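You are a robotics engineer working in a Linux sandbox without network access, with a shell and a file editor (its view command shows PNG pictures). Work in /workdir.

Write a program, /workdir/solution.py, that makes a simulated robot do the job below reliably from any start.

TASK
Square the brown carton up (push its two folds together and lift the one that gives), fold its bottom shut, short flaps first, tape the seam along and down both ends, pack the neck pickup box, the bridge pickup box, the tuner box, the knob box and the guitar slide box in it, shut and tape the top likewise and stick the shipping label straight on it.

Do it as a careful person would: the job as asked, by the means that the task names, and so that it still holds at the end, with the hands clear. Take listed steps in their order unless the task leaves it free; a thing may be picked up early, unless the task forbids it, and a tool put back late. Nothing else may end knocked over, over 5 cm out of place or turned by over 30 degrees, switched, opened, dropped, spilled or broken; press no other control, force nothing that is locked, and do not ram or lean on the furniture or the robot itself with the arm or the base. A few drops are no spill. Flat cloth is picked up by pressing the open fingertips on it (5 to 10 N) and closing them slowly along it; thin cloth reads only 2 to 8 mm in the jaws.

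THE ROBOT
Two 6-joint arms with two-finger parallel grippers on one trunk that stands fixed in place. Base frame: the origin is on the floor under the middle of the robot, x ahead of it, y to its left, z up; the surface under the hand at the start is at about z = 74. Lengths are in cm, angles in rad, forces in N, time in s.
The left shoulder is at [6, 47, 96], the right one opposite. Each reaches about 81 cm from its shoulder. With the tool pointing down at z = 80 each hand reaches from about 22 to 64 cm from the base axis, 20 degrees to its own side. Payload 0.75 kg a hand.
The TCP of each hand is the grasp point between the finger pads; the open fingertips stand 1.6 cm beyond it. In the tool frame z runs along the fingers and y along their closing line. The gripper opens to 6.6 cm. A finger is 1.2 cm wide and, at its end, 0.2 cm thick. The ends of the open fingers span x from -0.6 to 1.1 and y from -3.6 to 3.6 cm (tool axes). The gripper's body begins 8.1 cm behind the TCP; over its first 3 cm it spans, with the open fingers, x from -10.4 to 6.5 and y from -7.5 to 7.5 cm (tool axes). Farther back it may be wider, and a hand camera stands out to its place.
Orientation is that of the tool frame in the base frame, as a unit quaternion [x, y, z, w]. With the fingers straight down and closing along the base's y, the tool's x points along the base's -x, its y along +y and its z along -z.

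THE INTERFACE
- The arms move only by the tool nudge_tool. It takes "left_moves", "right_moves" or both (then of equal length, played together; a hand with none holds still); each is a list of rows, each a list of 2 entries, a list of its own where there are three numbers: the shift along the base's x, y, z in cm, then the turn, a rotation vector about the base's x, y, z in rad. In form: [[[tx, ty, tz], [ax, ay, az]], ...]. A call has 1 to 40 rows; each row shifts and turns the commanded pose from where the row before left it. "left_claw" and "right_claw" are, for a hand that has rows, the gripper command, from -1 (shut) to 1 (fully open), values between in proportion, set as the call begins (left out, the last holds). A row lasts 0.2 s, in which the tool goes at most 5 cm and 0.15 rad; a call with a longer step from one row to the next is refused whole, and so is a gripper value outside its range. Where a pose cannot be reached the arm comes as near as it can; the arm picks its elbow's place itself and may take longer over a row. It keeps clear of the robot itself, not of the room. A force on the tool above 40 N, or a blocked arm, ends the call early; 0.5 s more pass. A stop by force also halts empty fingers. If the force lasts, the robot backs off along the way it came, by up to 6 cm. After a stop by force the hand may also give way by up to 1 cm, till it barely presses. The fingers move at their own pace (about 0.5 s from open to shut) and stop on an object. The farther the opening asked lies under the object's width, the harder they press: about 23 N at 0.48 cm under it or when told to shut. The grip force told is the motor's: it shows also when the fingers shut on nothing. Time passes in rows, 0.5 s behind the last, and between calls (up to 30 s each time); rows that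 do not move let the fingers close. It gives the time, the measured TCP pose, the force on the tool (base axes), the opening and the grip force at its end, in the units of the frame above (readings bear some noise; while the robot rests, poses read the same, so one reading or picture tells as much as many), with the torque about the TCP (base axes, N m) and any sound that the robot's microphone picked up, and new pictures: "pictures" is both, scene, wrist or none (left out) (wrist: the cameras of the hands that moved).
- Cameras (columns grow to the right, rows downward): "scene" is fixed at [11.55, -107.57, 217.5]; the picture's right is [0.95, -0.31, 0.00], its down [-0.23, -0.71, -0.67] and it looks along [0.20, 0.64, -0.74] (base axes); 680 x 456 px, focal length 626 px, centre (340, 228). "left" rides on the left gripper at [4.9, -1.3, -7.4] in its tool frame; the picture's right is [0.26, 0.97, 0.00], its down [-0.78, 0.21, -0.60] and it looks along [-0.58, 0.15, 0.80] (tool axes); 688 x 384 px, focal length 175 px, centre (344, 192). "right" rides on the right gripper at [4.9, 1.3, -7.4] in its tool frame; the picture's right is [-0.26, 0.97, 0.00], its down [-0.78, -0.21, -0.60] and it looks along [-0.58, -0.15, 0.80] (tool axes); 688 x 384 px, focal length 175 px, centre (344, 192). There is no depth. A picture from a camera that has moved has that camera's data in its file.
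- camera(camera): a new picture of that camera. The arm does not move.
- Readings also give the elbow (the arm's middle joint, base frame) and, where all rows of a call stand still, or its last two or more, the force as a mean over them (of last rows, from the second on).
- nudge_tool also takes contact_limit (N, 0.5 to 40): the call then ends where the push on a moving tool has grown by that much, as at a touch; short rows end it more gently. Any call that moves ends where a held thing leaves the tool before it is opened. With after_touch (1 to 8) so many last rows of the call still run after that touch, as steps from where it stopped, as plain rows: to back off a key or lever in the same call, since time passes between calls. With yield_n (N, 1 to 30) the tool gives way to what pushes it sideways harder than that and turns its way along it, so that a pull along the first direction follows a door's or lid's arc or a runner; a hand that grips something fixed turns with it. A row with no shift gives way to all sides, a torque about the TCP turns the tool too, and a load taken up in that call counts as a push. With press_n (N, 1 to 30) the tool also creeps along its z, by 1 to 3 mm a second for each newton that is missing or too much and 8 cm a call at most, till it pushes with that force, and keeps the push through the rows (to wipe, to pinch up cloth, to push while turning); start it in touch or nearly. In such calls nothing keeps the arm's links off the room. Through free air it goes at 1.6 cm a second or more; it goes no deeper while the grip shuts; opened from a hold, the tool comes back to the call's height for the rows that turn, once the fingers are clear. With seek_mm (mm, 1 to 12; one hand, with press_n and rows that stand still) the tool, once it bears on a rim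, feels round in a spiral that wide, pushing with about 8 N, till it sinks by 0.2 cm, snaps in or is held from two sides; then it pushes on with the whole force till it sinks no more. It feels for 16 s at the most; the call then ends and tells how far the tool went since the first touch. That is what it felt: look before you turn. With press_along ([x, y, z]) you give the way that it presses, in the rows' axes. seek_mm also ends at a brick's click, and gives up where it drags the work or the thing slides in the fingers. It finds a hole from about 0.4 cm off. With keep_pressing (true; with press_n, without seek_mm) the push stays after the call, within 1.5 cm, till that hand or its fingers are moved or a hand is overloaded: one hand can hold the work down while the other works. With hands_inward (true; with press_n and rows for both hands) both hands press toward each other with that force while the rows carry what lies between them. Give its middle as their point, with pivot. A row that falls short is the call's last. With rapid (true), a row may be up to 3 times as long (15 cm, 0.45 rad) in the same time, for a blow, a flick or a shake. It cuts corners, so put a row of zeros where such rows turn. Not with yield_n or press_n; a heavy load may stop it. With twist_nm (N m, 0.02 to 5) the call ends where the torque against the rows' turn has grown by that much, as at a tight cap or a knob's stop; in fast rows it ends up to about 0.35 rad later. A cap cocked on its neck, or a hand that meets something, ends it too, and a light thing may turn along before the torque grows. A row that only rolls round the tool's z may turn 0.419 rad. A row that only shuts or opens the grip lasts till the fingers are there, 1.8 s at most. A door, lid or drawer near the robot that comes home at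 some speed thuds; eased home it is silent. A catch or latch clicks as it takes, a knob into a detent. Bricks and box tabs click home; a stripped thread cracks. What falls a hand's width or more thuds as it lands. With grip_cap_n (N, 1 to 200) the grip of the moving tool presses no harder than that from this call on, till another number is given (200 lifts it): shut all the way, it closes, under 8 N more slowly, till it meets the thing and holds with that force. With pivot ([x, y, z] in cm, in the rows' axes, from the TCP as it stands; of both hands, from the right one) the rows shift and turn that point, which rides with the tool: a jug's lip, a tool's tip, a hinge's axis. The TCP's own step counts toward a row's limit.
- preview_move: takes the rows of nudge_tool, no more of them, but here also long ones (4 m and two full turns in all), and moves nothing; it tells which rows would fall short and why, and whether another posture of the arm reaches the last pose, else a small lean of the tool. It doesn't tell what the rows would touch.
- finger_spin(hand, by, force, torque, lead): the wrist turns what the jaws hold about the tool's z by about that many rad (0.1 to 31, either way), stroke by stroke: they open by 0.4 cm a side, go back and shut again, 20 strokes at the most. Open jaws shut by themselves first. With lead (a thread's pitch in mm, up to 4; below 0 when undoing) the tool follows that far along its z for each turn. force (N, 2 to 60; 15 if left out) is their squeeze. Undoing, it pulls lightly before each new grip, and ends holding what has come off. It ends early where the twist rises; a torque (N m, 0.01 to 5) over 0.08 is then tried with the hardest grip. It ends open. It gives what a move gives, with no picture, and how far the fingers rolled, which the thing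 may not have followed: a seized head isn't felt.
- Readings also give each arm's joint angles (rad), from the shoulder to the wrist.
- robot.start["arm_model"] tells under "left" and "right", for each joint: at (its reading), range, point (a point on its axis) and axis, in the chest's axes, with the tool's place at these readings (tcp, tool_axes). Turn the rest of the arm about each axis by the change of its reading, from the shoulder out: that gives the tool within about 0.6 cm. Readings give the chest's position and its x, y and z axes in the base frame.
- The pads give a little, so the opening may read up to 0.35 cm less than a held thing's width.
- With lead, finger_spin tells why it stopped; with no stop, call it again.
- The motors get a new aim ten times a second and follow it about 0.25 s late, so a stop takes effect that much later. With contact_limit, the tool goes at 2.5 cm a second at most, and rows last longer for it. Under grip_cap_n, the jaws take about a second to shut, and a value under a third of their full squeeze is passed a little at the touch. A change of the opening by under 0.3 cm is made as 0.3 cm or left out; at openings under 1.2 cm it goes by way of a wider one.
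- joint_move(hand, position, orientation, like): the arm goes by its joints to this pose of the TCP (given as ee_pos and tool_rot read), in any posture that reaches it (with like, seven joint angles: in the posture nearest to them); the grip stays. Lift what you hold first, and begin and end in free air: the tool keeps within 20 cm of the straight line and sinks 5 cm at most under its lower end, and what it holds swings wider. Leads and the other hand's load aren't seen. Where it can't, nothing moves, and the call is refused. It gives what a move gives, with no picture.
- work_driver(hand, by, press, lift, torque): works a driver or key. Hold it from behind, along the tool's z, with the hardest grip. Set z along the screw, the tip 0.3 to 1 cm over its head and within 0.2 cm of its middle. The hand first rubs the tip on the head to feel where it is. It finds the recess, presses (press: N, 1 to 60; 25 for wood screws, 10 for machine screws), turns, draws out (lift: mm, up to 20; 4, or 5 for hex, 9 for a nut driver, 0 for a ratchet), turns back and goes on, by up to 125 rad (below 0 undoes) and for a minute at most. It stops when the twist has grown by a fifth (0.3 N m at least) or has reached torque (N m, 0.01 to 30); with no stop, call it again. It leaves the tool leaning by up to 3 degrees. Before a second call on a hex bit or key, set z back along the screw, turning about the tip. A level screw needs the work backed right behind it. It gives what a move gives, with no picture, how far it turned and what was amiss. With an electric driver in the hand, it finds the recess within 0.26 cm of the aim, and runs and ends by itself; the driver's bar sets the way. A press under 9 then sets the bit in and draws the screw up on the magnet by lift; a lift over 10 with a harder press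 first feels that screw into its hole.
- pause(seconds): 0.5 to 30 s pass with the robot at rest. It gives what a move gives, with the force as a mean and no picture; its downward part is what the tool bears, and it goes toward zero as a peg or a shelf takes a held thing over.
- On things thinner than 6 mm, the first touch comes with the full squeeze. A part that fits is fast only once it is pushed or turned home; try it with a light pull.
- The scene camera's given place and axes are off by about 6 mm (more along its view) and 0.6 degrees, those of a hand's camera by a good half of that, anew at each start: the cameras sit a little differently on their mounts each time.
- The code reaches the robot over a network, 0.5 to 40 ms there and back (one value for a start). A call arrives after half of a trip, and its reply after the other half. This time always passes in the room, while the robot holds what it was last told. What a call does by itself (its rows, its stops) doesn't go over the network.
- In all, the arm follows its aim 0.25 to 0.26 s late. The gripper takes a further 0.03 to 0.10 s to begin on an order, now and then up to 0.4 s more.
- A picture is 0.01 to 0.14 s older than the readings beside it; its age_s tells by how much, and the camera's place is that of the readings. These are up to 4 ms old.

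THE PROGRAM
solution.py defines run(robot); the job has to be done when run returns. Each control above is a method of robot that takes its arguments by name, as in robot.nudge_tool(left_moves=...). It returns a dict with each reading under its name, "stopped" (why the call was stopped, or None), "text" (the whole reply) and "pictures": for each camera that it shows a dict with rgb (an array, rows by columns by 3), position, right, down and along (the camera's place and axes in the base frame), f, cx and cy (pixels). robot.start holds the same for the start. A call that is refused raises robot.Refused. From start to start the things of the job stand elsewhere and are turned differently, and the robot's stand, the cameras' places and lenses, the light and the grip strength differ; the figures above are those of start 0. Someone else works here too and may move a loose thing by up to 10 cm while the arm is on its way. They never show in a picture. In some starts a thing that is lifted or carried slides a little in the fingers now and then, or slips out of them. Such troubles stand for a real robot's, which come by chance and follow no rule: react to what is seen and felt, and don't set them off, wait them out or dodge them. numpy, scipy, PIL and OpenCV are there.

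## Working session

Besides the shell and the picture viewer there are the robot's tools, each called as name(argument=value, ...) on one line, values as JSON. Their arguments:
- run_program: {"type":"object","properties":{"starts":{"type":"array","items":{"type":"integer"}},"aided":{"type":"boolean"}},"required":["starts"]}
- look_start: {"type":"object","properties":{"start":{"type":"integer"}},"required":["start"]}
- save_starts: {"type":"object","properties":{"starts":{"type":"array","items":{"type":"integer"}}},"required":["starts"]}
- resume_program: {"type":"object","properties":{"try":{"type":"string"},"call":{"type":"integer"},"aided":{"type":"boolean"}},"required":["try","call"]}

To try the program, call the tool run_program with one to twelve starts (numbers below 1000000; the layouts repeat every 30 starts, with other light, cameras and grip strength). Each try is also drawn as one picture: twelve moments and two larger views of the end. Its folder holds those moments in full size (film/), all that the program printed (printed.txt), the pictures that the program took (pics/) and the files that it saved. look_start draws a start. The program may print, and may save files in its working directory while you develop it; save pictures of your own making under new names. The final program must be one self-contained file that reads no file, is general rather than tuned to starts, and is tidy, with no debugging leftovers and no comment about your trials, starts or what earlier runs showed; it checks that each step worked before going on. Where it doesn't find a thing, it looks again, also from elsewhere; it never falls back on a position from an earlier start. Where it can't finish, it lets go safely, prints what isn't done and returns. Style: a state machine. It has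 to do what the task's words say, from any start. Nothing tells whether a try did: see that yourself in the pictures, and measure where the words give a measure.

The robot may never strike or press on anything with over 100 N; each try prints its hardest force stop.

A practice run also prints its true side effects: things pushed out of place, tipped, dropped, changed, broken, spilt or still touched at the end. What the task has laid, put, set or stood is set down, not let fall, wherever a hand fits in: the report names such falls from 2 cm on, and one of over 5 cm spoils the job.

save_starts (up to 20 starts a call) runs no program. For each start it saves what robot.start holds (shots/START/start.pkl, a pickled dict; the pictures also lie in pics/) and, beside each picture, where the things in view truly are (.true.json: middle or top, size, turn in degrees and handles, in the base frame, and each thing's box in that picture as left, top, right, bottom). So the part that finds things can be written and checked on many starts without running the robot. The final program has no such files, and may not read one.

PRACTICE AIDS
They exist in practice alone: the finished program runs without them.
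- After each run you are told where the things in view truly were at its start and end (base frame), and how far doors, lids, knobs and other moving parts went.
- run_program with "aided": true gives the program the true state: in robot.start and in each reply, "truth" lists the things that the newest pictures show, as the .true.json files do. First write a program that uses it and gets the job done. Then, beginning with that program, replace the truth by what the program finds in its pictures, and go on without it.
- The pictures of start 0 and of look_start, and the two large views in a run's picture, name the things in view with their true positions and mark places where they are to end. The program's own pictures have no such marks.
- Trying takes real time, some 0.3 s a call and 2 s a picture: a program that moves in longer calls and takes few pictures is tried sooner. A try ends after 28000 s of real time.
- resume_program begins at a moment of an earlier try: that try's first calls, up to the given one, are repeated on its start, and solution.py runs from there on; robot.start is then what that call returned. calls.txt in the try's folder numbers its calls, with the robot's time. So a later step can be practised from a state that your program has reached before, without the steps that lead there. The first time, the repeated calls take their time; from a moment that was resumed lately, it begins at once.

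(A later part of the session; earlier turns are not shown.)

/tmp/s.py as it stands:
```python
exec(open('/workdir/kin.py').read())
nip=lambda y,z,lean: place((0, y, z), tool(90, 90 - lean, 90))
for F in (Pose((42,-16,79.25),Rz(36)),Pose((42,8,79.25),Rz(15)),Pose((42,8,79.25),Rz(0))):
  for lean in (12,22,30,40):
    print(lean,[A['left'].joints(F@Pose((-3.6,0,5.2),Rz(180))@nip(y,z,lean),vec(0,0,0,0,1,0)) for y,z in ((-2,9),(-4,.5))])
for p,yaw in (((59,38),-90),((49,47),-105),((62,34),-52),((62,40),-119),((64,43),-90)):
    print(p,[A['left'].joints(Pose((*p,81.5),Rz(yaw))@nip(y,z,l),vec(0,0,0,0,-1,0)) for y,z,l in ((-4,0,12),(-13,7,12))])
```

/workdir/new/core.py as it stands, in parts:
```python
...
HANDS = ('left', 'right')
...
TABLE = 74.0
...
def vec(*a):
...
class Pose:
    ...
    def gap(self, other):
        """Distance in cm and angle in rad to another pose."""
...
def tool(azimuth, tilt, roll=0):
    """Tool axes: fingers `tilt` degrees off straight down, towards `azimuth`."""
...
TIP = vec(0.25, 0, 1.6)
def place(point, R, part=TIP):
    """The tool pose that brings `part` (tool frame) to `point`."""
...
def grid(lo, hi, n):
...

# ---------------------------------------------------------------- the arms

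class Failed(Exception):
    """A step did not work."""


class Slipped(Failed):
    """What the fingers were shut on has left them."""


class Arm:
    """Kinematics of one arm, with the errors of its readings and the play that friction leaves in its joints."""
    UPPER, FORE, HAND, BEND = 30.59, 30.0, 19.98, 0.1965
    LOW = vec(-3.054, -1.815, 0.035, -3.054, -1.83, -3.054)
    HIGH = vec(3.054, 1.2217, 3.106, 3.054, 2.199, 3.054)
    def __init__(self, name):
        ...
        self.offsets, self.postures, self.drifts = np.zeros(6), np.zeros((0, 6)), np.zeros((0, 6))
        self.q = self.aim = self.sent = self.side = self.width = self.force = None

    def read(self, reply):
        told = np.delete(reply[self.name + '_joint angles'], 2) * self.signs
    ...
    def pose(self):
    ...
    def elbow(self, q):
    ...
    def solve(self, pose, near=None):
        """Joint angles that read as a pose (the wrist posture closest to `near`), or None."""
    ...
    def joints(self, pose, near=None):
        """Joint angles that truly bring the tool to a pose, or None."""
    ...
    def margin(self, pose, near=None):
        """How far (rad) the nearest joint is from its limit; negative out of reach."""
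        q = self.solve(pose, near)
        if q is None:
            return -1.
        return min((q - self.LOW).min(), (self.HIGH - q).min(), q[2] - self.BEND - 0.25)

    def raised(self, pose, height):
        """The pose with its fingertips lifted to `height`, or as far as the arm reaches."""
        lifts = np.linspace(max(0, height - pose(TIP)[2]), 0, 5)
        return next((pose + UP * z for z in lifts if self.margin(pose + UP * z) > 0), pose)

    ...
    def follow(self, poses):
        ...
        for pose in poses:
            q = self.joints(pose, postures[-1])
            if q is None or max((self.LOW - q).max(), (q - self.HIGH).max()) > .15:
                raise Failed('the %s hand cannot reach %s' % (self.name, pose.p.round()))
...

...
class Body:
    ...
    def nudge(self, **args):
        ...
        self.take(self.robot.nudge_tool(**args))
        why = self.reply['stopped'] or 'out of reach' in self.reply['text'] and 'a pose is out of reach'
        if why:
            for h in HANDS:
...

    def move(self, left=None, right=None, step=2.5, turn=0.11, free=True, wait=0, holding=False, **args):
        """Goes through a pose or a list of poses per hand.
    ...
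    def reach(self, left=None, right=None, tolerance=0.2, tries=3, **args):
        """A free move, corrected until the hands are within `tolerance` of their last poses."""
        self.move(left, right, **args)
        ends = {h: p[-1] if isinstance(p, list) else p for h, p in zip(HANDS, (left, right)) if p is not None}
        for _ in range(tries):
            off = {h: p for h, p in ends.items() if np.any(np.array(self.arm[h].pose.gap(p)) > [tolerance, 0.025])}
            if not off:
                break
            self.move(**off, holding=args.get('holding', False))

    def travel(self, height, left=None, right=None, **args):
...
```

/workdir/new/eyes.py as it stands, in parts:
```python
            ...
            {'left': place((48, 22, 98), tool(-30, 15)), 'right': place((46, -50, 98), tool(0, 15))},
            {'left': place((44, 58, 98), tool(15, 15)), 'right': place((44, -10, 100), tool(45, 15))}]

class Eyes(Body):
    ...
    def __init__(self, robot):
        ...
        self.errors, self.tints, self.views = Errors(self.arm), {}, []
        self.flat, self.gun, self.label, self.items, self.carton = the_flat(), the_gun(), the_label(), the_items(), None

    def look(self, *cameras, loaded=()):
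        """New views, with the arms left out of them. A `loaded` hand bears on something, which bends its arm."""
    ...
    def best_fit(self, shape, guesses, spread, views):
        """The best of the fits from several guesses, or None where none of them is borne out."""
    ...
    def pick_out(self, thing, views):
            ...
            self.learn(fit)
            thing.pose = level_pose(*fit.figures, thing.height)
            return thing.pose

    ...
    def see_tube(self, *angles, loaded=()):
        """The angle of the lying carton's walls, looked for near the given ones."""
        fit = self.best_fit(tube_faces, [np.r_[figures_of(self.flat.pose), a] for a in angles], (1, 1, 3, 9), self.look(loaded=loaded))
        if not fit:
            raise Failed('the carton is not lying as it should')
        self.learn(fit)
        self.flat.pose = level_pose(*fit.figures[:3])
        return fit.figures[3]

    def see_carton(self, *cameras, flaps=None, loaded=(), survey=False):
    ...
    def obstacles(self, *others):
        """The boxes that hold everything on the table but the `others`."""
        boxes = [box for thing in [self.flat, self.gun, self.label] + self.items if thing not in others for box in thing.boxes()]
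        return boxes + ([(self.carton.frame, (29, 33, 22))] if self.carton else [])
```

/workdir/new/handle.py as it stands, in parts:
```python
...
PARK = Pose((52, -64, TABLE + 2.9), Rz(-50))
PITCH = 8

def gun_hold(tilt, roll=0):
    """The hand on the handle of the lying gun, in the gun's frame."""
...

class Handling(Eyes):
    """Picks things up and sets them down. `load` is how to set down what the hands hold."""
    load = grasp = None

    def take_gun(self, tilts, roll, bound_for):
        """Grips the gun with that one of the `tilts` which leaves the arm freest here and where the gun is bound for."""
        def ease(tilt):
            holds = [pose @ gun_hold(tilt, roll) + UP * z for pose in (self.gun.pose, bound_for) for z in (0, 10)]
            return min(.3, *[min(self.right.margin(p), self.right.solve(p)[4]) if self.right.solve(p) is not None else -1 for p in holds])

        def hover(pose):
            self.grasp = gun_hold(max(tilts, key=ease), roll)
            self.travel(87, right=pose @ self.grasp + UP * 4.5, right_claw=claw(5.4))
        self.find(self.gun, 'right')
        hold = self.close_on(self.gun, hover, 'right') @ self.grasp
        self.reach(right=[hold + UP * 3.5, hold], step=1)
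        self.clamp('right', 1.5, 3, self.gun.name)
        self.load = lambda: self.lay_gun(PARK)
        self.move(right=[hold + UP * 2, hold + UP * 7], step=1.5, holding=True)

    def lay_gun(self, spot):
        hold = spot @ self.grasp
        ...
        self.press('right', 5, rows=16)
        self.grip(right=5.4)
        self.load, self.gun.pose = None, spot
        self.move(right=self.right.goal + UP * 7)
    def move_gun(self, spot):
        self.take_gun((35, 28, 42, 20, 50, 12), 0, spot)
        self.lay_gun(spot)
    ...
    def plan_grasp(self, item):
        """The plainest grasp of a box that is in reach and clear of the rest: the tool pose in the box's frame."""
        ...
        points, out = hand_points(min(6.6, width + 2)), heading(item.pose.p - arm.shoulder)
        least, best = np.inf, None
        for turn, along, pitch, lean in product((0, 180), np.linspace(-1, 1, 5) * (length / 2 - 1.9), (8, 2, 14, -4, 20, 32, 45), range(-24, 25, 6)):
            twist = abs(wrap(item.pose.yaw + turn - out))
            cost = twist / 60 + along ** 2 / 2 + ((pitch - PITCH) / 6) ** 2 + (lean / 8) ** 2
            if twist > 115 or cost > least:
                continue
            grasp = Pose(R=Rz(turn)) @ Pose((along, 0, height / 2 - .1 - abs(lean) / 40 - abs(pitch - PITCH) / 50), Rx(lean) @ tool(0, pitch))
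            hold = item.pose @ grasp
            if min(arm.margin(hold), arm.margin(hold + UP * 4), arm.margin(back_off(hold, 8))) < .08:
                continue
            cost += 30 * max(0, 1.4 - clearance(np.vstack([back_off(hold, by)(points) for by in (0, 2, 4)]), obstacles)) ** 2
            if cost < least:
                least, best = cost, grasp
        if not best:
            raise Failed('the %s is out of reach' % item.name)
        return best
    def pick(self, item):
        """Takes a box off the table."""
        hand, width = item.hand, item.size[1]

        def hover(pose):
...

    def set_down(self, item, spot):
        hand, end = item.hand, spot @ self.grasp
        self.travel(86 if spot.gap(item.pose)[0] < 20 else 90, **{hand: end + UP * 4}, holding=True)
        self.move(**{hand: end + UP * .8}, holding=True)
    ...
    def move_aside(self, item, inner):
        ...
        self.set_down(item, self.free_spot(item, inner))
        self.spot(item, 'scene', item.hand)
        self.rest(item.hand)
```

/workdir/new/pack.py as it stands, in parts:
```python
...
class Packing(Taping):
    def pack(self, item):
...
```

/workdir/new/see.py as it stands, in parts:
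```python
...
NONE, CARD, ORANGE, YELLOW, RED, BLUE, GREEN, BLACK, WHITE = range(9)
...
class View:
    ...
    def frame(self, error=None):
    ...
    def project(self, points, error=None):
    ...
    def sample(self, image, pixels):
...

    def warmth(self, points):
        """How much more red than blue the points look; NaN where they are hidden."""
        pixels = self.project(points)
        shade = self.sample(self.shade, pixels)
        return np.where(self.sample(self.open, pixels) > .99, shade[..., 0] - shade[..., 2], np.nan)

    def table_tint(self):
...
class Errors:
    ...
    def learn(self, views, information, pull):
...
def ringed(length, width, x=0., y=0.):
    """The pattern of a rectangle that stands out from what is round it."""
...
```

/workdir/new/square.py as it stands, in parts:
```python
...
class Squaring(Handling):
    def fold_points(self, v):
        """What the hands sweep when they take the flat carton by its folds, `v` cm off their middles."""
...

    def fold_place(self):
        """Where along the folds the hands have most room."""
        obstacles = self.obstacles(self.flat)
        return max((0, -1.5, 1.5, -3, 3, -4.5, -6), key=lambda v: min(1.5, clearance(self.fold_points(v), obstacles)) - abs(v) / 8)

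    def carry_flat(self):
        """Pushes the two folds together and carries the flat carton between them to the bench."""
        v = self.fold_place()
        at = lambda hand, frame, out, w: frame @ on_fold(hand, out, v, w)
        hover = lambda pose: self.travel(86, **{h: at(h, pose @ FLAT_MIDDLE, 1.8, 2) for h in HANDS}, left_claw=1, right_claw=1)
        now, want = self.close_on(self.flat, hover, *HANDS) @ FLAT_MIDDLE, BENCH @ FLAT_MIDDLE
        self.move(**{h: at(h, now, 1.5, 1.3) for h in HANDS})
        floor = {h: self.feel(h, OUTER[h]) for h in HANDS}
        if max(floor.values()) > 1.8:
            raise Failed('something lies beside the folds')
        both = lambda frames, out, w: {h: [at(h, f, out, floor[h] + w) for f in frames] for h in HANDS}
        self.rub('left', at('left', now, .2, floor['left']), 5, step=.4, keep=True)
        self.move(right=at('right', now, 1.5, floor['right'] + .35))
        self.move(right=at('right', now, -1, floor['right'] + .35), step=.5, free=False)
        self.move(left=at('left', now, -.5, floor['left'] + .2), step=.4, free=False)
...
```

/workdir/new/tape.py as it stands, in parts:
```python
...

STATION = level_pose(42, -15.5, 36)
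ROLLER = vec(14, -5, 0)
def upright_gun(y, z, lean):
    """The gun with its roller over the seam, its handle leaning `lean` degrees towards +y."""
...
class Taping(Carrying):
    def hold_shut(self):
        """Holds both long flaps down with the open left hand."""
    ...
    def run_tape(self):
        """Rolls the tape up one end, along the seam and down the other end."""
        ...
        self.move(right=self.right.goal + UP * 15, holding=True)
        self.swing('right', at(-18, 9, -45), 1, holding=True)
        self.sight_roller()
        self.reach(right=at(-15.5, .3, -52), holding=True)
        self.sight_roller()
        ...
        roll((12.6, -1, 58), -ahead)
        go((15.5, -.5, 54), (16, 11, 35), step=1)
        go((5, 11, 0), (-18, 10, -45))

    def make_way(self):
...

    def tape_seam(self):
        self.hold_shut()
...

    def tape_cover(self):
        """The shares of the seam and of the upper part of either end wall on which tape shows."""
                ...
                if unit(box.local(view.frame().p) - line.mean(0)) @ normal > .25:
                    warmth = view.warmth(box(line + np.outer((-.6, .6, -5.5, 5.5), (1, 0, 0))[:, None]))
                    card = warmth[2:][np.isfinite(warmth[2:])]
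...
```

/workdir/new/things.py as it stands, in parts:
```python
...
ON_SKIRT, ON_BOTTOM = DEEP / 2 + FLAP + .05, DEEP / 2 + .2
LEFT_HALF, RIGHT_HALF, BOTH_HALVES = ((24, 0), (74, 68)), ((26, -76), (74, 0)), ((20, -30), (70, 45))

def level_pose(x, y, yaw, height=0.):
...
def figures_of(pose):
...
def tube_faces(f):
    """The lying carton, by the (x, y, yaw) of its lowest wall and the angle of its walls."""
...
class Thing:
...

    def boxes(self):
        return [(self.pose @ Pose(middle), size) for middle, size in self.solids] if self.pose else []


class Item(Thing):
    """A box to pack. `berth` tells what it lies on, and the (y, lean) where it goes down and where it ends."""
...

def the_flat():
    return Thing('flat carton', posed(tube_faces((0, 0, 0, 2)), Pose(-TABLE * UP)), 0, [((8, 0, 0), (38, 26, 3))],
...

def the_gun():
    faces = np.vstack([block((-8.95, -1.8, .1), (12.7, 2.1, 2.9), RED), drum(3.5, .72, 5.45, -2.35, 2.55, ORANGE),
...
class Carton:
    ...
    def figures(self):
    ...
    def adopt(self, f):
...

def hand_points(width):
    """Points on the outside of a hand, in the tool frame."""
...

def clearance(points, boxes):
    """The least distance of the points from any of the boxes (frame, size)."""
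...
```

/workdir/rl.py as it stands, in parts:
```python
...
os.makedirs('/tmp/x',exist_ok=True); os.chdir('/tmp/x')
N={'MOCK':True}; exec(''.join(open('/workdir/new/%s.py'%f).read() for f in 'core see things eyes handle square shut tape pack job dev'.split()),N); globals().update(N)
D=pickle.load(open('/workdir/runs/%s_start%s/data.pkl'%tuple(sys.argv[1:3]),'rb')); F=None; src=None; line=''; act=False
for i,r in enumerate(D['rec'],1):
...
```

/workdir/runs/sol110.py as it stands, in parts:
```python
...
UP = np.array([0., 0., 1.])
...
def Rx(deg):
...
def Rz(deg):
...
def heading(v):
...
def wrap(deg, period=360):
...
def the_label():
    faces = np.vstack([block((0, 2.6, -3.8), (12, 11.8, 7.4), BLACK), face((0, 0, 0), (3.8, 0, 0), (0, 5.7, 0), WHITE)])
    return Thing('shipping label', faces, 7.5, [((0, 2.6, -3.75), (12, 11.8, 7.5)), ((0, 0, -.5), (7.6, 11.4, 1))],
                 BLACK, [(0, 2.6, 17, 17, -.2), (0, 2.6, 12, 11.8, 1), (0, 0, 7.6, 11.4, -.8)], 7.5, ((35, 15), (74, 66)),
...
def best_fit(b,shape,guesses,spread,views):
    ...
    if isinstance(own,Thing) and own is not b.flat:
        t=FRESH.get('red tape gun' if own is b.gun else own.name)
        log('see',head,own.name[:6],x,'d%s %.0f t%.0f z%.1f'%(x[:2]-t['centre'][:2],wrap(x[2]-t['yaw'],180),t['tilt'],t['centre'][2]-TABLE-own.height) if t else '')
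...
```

```bash
cd /workdir && cat > fin.py <<'E'
"""final true state of runs: label on carton, items, gun"""
import pickle,sys,glob,numpy as np,os
os.makedirs('/tmp/x',exist_ok=True); os.chdir('/tmp/x')
N={'MOCK':True}; exec(''.join(open('/workdir/new/%s.py'%f).read() for f in 'core see things eyes handle square shut tape pack job dev'.split()),N); globals().update(N)
for d in sorted(glob.glob('/workdir/runs/%s_start*'%sys.argv[1])):
    D=pickle.load(open(d+'/data.pkl','rb')); T={}; F=None; first={}; inbox={}
    for r in D['rec']:
        t={x['name']:x for x in r[1].get('truth',[])}; T.update(t); tb=true_box(t)
        for k in t: first.setdefault(k,t[k])
        if tb: F=Pose(tb[0].p,Rz(wrap(heading(tb[0].R[:,0])+90,180)))
        for k in t:
            if k.endswith(' box') and F: inbox[k]=(F.local(t[k]['centre']),t[k]['tilt'])
    if 'shipping label' not in T: continue
    l=T['shipping label']; g,g0=T['red tape gun'],first['red tape gun']
    if np.linalg.norm(F.local(l['centre']))>9: continue
    s='%s label %s %.0f t%.0f gun %.1f %.0f'%(d.split('start')[1],F.local(l['centre']),wrap(l['yaw']-F.yaw,180),l['tilt'],np.linalg.norm(np.subtract(g['centre'],g0['centre'])),wrap(g['yaw']-g0['yaw']))
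    if len(sys.argv)>2: s+=' '+' '.join('%s%s t%.0f'%(k[0],p,t) for k,(p,t) in inbox.items())
    sys.stdout.write(' '.join(s.split()).replace('[ ','[')+'\n')
E
python3 fin.py 110 1; python3 fin.py 109 1; python3 pv.py 110:10:$(grep -a -n "see.*stick_label\|see.*close_on" runs/110_start10/log.txt | tail -5 | grep -ao '#[0-9]*' | tr -d '#' | head -3 | tr '\n' ',' | sed 's/,$//') 2 1; cat pv.py | head -30
```

```text
10 label [-3.5 -0. 5.3] -0 t0 gun 1.2 1 n[1.9 -7.6 -2.7] t0 b[1.6 -1.9 -2.8] t6 t[1.2 4.3 -2.8] t0 k[1.1 3.7 0.2] t0 g[0.8 -1.5 0.5] t6
13 label [-3.5 1.3 5.4] 1 t0 gun 1.0 1 n[1.6 -8. -2.7] t0 b[1.5 -2.3 -2.8] t6 t[1.3 4.5 -2.8] t0 k[0.8 3.9 0.2] t0 g[1.1 -1.4 0.4] t6
29 label [-3.6 0.5 5.3] 1 t0 gun 0.6 4 n[1.4 -8.1 -2.7] t0 b[3.3 -2.1 -2.8] t6 t[1. 4.8 -2.8] t0 k[1.1 4. 0.2] t0 g[1. -1.3 0.4] t6
0 label [-3.6 0.5 5.3] -0 t0 gun 0.9 0 n[1.4 -7.4 -2.7] t0 b[1. -1.7 -2.8] t5 t[1.6 4.5 -2.8] t0 k[0.9 3.9 0.2] t0 g[1.3 -1.2 0.4] t5
"""pv.py RUN START call[,call..] [cols scale]: montage of the pictures taken by these camera calls"""
import sys,pickle,glob,os
from mont import mont
def files(run,start):
    d='/workdir/runs/%s_start%s/'%(run,start); D=pickle.load(open(d+'data.pkl','rb')); F=sorted(glob.glob(d+'pics/*.png'),key=lambda f:int(os.path.basename(f).split('_')[0]))
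    base=0
    if D.get('resume'):
        import zlib,base64; base=pickle.loads(zlib.decompress(base64.b64decode(D['resume'])))[0]['call']
    C=[(i+base,list(r[2])[0]) for i,r in enumerate(D['rec'],1) if r[0]=='camera']; F=F[len(F)-len(C):]
    assert all(c in f for (i,c),f in zip(C,F)),'order'
    return {i:f for (i,c),f in zip(C,F)}
if __name__=='__main__':
    out=[]
    for spec in sys.argv[1].split('/'):
        run,start,calls=spec.split(':'); M=files(run,start)
        for c in calls.split(','):
            a,b=(c.split('-')*2)[:2] if '-' in c else (c,c)
            out+=[M[i] for i in range(int(a),int(b)+1) if i in M]
    mont(out,'/workdir/pics/v.png',int(sys.argv[2]) if len(sys.argv)>2 else 3,float(sys.argv[3]) if len(sys.argv)>3 else .62,tuple(map(int,sys.argv[4].split(','))) if len(sys.argv)>4 else None)
```

View /workdir/pics/v.png

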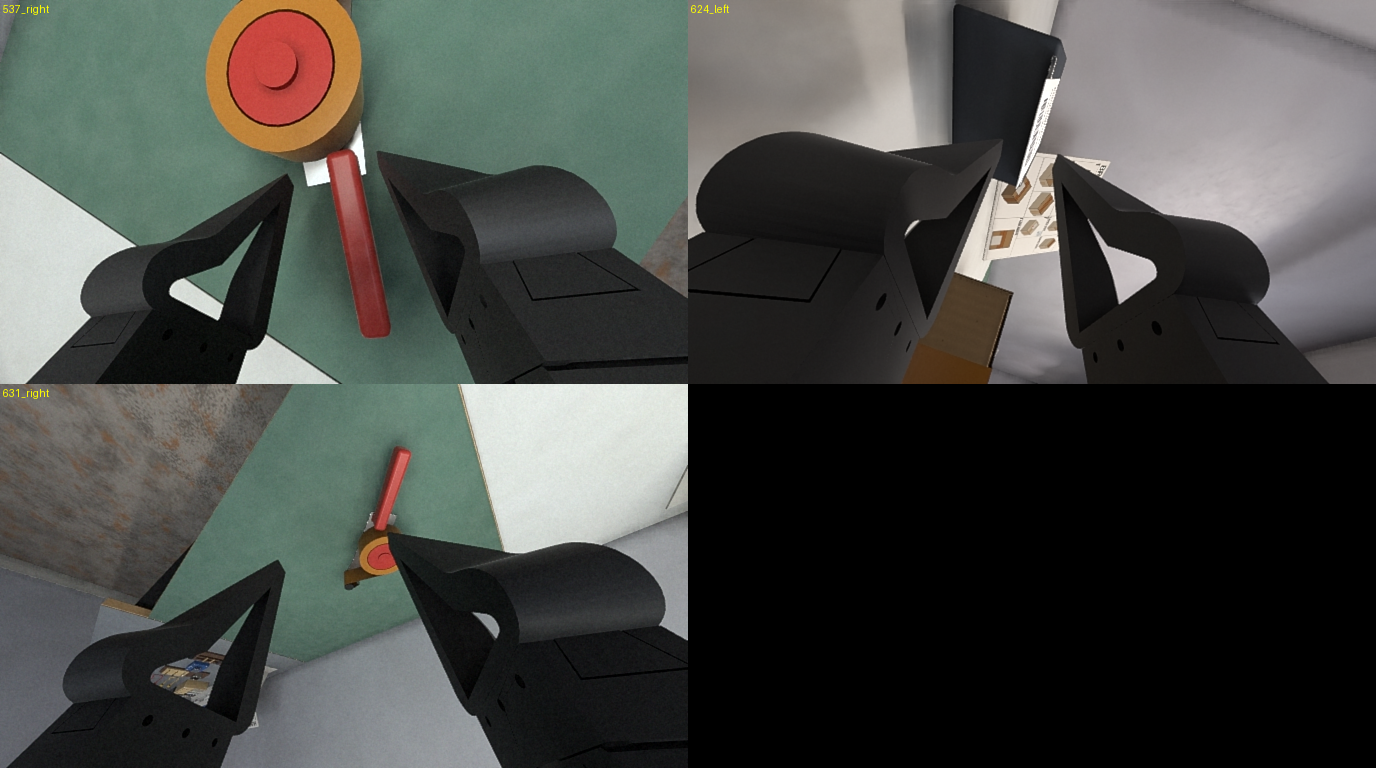

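```bash
cd /workdir/new && python3 - <<'E'
import re
def sub(f,a,b,n=1):
    s=open(f).read(); assert s.count(a)>=1,(f,a); assert n!=1 or s.count(a)==1,(f,a,s.count(a)); open(f,'w').write(s.replace(a,b))
# ---- core
s=open('things.py').read(); hp=s[s.index('def hand_points'):s.index('def clearance')]; open('things.py','w').write(s.replace(hp,''))
sub('core.py','''# ---------------------------------------------------------------- the arms

''','''# ---------------------------------------------------------------- the arms

def hand_points(width):
    """Points on the outside of a hand and its wrist, in the tool frame."""
    fingers = [(.25 + x * (.6 + 2.4 * t), s * (width / 2 + .2 + 3.4 * t), 1.6 - 9.7 * t)
               for t in np.linspace(0, 1, 14) for x in (-1, 0, 1) for s in (-1, 1)]
    return np.vstack([fingers, grid((-2.5, -7.5, -11), (2.5, 7.5, -8.1), 5), grid((-10.4, -2.5, -14), (7, 2.5, -8), 5),
                      grid((-3, -3, -23), (3, 3, -15), 3)])


HAND_POINTS = hand_points(6.6)


''')
sub('core.py','''        self.q = self.aim = self.sent = self.side = self.width = self.force = None
''','''        self.q = self.aim = self.sent = self.side = self.width = self.force = None
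        self.wall = np.inf
''')
sub('core.py','''        """How far (rad) the nearest joint is from its limit; negative out of reach."""
        q = self.solve(pose, near)
        if q is None:
            return -1.
        return min((q - self.LOW).min(), (self.HIGH - q).min(), q[2] - self.BEND - 0.25)
''','''        """How far the joints are from their limits (rad) and the arm from the wall (dm); negative out of reach."""
        q = self.solve(pose, near)
        if q is None:
            return -1.
        room = self.wall - max(pose(HAND_POINTS)[:, 1].max(), self.elbow(q)[1] + 7.5)
        return min((q - self.LOW).min(), (self.HIGH - q).min(), q[2] - self.BEND - 0.25, room / 10)

    def off_wall(self, pose):
        return pose - vec(0, max(0, pose(HAND_POINTS)[:, 1].max() + .7 - self.wall), 0)
''')
sub('core.py','''        lifts = np.linspace(max(0, height - pose(TIP)[2]), 0, 5)
''','''        pose, lifts = self.off_wall(pose), np.linspace(max(0, height - pose(TIP)[2]), 0, 5)
''')
sub('core.py','''            q = self.joints(pose, postures[-1])
''','''            q = self.joints(self.off_wall(pose), postures[-1])
''')
sub('core.py','''        why = self.reply['stopped'] or 'out of reach' in self.reply['text'] and 'a pose is out of reach'
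''','''        short = re.findall(r'short by ([\\d.]+) cm and ([\\d.]+) rad', self.reply['text'])
        why = self.reply['stopped'] or any(float(cm) > 2 or float(rad) > .1 for cm, rad in short) and 'a pose is out of reach'
''')
sub('core.py','''        """A free move, corrected until the hands are within `tolerance` of their last poses."""
        self.move(left, right, **args)
        ends = {h: p[-1] if isinstance(p, list) else p for h, p in zip(HANDS, (left, right)) if p is not None}
        for _ in range(tries):
            off = {h: p for h, p in ends.items() if np.any(np.array(self.arm[h].pose.gap(p)) > [tolerance, 0.025])}
            if not off:
                break
            self.move(**off, holding=args.get('holding', False))
''','''        """A free move, corrected until the hands are within `tolerance` of their last poses, or get no nearer."""
        self.move(left, right, **args)
        ends = {h: p[-1] if isinstance(p, list) else p for h, p in zip(HANDS, (left, right)) if p is not None}
        last = dict.fromkeys(ends, np.inf)
        for _ in range(tries):
            off = {h: max(np.divide(self.arm[h].pose.gap(p), (tolerance, .025))) for h, p in ends.items()}
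            ends, last = {h: p for h, p in ends.items() if 1 < off[h] < max(2, .8 * last[h])}, off
            if ends:
                self.move(**ends, holding=args.get('holding', False))
''')
# ---- things
sub('things.py','''    def boxes(self):
        return [(self.pose''','''    def adopt(self, figures):
        self.pose = level_pose(*figures[:3], self.height)

    def boxes(self):
        return [(self.pose''')
sub('things.py','''class Item(Thing):''','''class Tube(Thing):
    """The carton while it lies on a wall, with its other walls at `angle` to that one."""

    def __init__(self):
        super().__init__('flat carton', None, 0, [((8, 0, 0), (38, 26, 3))], CARD, ringed(38, 26, 8), .6, BOTH_HALVES, (-140, -39, 5), 4)
        self.spread, self.angle = self.spread + (0,), 2.

    def shape(self, figures):
        return tube_faces(figures)

    def guesses(self, views):
        return [np.r_[guess, self.angle] for guess in super().guesses(views)]


class Item(Thing):''')
s=open('things.py').read(); a=s.index('def the_flat'); open('things.py','w').write(s[:a]+s[s.index('def the_gun'):])
# ---- eyes
sub('eyes.py','the_flat()','Tube()')
sub('eyes.py','place((44, 58, 98), tool(15, 15))','place((44, 50, 98), tool(10, 15))')
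sub('eyes.py','''            thing.pose = level_pose(*fit.figures, thing.height)
''','''            thing.adopt(fit.figures)
''')
sub('eyes.py','''        fit = self.best_fit(tube_faces, [np.r_[figures_of(self.flat.pose), a] for a in angles], (1, 1, 3, 9), self.look(loaded=loaded))
        if not fit:
            raise Failed('the carton is not lying as it should')
        self.learn(fit)
        self.flat.pose = level_pose(*fit.figures[:3])
        return fit.figures[3]
''','''        guesses, views = [np.r_[figures_of(self.flat.pose), a] for a in angles], self.look(loaded=loaded)
        fit = self.best_fit(tube_faces, guesses, (1, 1, 3, 9), views) or self.best_fit(tube_faces, guesses, (4, 4, 12, 12), views)
        if not fit:
            raise Failed('the carton is not lying as it should')
        self.learn(fit)
        self.flat.adopt(fit.figures)
        self.flat.angle = max(2., fit.figures[3])
        return self.flat.angle

    def see_wall(self):
        """Finds the wall on the left, where the table's white ends."""
        ys, score = np.arange(52, 90, .25), 0
        for view in self.look('scene', 'left'):
            shade = view.shades(np.stack(np.broadcast_arrays(np.arange(30., 76), ys[:, None], TABLE), -1))
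            drop = shade[:-6] - shade[6:]
            score += np.nan_to_num(np.clip(3 * drop[..., 1] - 2 * drop[..., 2], -.1, .15) * (shade[:-6].mean(-1) > -.6)).mean(1)
        self.left.wall = ys[score.argmax() + 3] + 1
''')
sub('eyes.py','''        """The boxes that hold everything on the table but the `others`."""
        boxes = [box for thing in [self.flat, self.gun, self.label] + self.items if thing not in others for box in thing.boxes()]
''','''        """The boxes that hold the wall and everything on the table but the `others`."""
        boxes = [box for thing in [self.flat, self.gun, self.label] + self.items if thing not in others for box in thing.boxes()]
        boxes.append((Pose((50, self.left.wall + 10, TABLE)), (200, 20, 200)))
''')
sub('see.py','''    def warmth(self, points):
        """How much more red than blue the points look; NaN where they are hidden."""
        pixels = self.project(points)
        shade = self.sample(self.shade, pixels)
        return np.where(self.sample(self.open, pixels) > .99, shade[..., 0] - shade[..., 2], np.nan)
''','''    def shades(self, points):
        """The log colours seen at a grid of points; NaN where they are hidden."""
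        pixels = self.project(points)
        return np.where(self.sample(self.open, pixels)[..., None] > .99, self.sample(self.shade, pixels), np.nan)
''')
sub('tape.py','''view.warmth(box(line + np.outer((-.6, .6, -5.5, 5.5), (1, 0, 0))[:, None]))''','''view.shades(box(line + np.outer((-.6, .6, -5.5, 5.5), (1, 0, 0))[:, None])) @ (1, 0, -1)''')
sub('tape.py','level_pose(42, -15.5, 36)','level_pose(42, -16.7, 36)')
E
```

```text
(no output)
```

```bash
cd /workdir/new && python3 - <<'E'
import re
def sub(f,a,b,n=1):
    s=open(f).read(); assert s.count(a)>=1,(f,a); assert n!=1 or s.count(a)==1,(f,a,s.count(a)); open(f,'w').write(s.replace(a,b))
def between(f,a,b,new):
    s=open(f).read(); i=s.index(a); j=s.index(b,i) if b else len(s); open(f,'w').write(s[:i]+new+s[j:])
# ---- items may lie on any side
between('things.py','class Item(Thing):','def the_gun','''class Item(Thing):
    """A box to pack. `berth` tells what it lies on, and the (y, lean) where it goes down and where it ends."""

    def __init__(self, name, colour, size, hand, berth):
        super().__init__(name, None, size[2] / 2, [((0, 0, 0), size)], colour, ringed(*size[:2]), .7 * size[2],
                         LEFT_HALF if hand == 'left' else RIGHT_HALF, (0, 180, 15), 22)
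        self.colour, self.size, self.hand, self.berth = colour, size, hand, berth
        self.spread, self.tumbled = self.spread + (0, 0, 0), False

    def shape(self, figures):
        return posed(block((0, 0, 0), figures[3:], self.colour), level_pose(*figures[:3], figures[5] / 2))

    def guesses(self, views):
        a, b, c = sorted(self.size, reverse=True)
        sizes = [(a, b, c), (a, c, b), (b, c, a)] if self.tumbled else [self.size]
        return [np.r_[guess + (0, 0, turn), size] for guess in super().guesses(views) for size in sizes
                for turn in ((0, 90) if size[0] - size[1] < 1 else (0,))]

    def adopt(self, figures):
        self.size, self.height = figures[3:], figures[5] / 2
        self.solids = [((0, 0, 0), self.size)]
        super().adopt(figures)

    def corners(self, pose, n=2):
        return pose(grid(np.divide(self.size, -2), np.divide(self.size, 2), n))


''')
sub('things.py','((24, 0), (74, 68))','((22, 0), (74, 76))')
# ---- handle
between('handle.py','def gun_hold','    def lay_gun','''class Handling(Eyes):
    """Picks things up and sets them down. `load` is the hand that holds something, and how to set that down."""
    load = grasp = None

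    def take_gun(self, grasps, bound_for):
        """Grips the gun with that one of the `grasps` which leaves the arm freest here and where the gun is bound for."""
        def ease(grasp):
            holds = [pose @ grasp + UP * z for pose in (self.gun.pose, bound_for) for z in (0, 10)]
            return min(.3, *[min(self.right.margin(p), self.right.solve(p)[4]) if self.right.solve(p) is not None else -1 for p in holds])

        def hover(pose):
            self.grasp = max(grasps, key=ease)
            self.travel(87, right=pose @ self.grasp + UP * 4.5, right_claw=claw(5))
        self.find(self.gun, 'right')
        hold = self.close_on(self.gun, hover, 'right') @ self.grasp
        self.reach(right=[hold + UP * 3.5, hold], step=1)
        self.clamp('right', 1.5, 3, self.gun.name)
        self.load = 'right', lambda: self.lay_gun(PARK)
        self.move(right=[hold + UP * 2, hold + UP * 7], step=1.5, holding=True)

''')
sub('handle.py','''        self.grip(right=5.4)
''','''        self.grip(right=5)
''')
sub('handle.py','''self.take_gun((35, 28, 42, 20, 50, 12), 0, spot)''','''self.take_gun([Pose((-4.7, -1.78, .3), tool(0, tilt)) for tilt in (35, 28, 42, 20, 50, 12)], spot)''')
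between('handle.py','        least, best = np.inf, None\n        for turn, along','        if not best:\n            raise Failed(\'the %s is out','''        least, best = np.inf, None
        for turn, along, pitch, lean in product((0, 180), np.linspace(-1, 1, 5) * (length / 2 - 1.9), (8, 2, 14, -4, 20, -12, 32, 45),
                                                sorted(range(-36, 37, 6), key=abs)):
            twist = abs(wrap(item.pose.yaw + turn - out))
            cost = twist / 60 + along ** 2 / 2 + ((pitch - PITCH) / 6) ** 2 + (lean / 8) ** 2
            if twist > 135 or cost > least:
                continue
            grasp = Pose(R=Rz(turn)) @ Pose((along, 0, height / 2 - .1 - abs(lean) / 40 - abs(pitch - PITCH) / 50), Rx(lean) @ tool(0, pitch))
            hold = item.pose @ grasp
            if min(arm.margin(hold), arm.margin(hold + UP * 4), arm.margin(back_off(hold, 8))) < .08:
                continue
            cost += 30 * max(0, 1.4 - clearance(np.vstack([back_off(hold, by)(points) for by in (0, 2, 4)]), obstacles)) ** 2
            if cost < least:
                least, best = cost, grasp
''')
between('handle.py','        hand, width = item.hand, item.size[1]\n','    def set_down','''        hand, arm = item.hand, self.arm[item.hand]

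        def hover(pose):
            hold = pose @ self.plan_grasp(item)
            self.travel(94 if self.carton else 87, **{hand: back_off(hold, 8), hand + '_claw': claw(item.size[1] + 2)})
            self.reach(**{hand: back_off(hold, 4.2)}, step=1.5)
        self.find(item, hand)
        origin = self.close_on(item, hover, hand)
        self.grasp = self.plan_grasp(item)
        hold = origin @ self.grasp
        if hold.gap(arm.goal)[1] > .3:
            self.move(**{hand: [back_off(arm.goal, 2), back_off(hold, 6)]})
        self.reach(**{hand: back_off(hold, 3.5)}, step=1.5)
        self.move(**{hand: hold}, step=1)
        self.clamp(hand, item.size[1] - .8, item.size[1] + .9, item.name)
        self.load, item.tumbled = (hand, lambda: self.set_down(item, origin)), True
        self.move(**{hand: [hold + UP * 1.5, back_off(hold, 6)]}, holding=True)

''')
sub('handle.py','''        self.travel(86 if spot.gap(item.pose)[0] < 20 else 90, **{hand: end + UP * 4}, holding=True)''','''        self.travel(94 if self.carton else 88, **{hand: end + UP * 4}, holding=True)''')
sub('handle.py','''        self.spot(item, 'scene', item.hand)
        self.rest(item.hand)''','''        self.spot(item, 'scene', item.hand)
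        item.tumbled = False
        self.rest(item.hand)''')
# ---- square
between('square.py','    def fold_place','    def carry_flat','''    def fold_place(self):
        """Where along the folds the hands have most room."""
        obstacles = self.obstacles(self.flat)
        return max((0, -1.5, 1.5, -3, 3, -4.5, -6), key=lambda v: min(1.5, clearance(self.fold_points(v), obstacles)) - abs(v) / 8)

    def push_flat(self):
        """Pushes the flat carton away from what hems in its left fold."""
        at = lambda pose, out, w: place(pose(-11 - out, 0, w), tool(pose.yaw, 6))
        flat = self.close_on(self.flat, lambda pose: self.travel(87, left=at(pose, 2.2, 2.5), left_claw=-1), 'left')
        self.move(left=at(flat, 2.2, 1.3))
        floor = self.feel('left')
        self.move(left=[at(flat, 2.2, floor + .35), at(flat, -5, floor + .35)], step=.6, free=False)
        self.move(left=[at(flat, -4, floor + 1), at(flat, -4, 9)])
        self.spot(self.flat, 'scene', 'left')

''')
sub('square.py','''        self.rub('left', at('left', now, .2, floor['left']), 5, step=.4, keep=True)
        self.move(right=at('right', now, 1.5, floor['right'] + .35))
''','''        self.press('left', 5, rows=3, keep=True)
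        self.move(right=at('right', now, 1.5, floor['right'] + .35))
        now = now @ Pose((-1.3, 0, 0))
''')
# ---- tape
sub('tape.py','''        go((15.5, -.5, 54), (16, 11, 35), step=1)
        go((5, 11, 0), (-18, 10, -45))
''','''        go((15.5, -.5, 54), (15.8, 10.5, 33), step=1)
''')
between('tape.py','    def tape_seam','    def tape_cover','''    def stow_gun(self):
        """Takes the gun up and back over the carton, and lays it down."""
        y = self.carton.frame.local((self.right.pose @ self.grasp.inv())(ROLLER))[1]
        steps = [(np.clip(y * 1.1, -18, 15.8), 10.5, np.clip(y * 2.3, -45, 33)), (min(y, 5), 11, min(0, max(y * 2.5, -45))), (-18, 10, -45)]
        self.move(right=[self.carton.frame @ upright_gun(*step) @ self.grasp for step in steps], holding=True)
        self.move(left=[self.left.goal + UP * 4, self.left.goal + vec(-4, 14, 6)])
        self.swing('right', PARK @ self.grasp + UP * 22, 1, holding=True)
        self.load = 'right', lambda: self.lay_gun(PARK)
        self.lay_gun(PARK)

    def tape_seam(self):
        self.hold_shut()
        self.rest('right')
        self.take_gun([Pose((-4.7, -1.78, -.5), tool(0, 38, 180))], PARK)
        self.run_tape()
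        self.stow_gun()

''')
sub('tape.py','''        self.swing('right', at(-18, 9, -45), 1, holding=True)
''','''        self.swing('right', at(-18, 9, -45), 1, holding=True)
        self.load = 'right', self.stow_gun
''')
E
grep -n "nip(" pack.py | wc -l
```

```text
8
```

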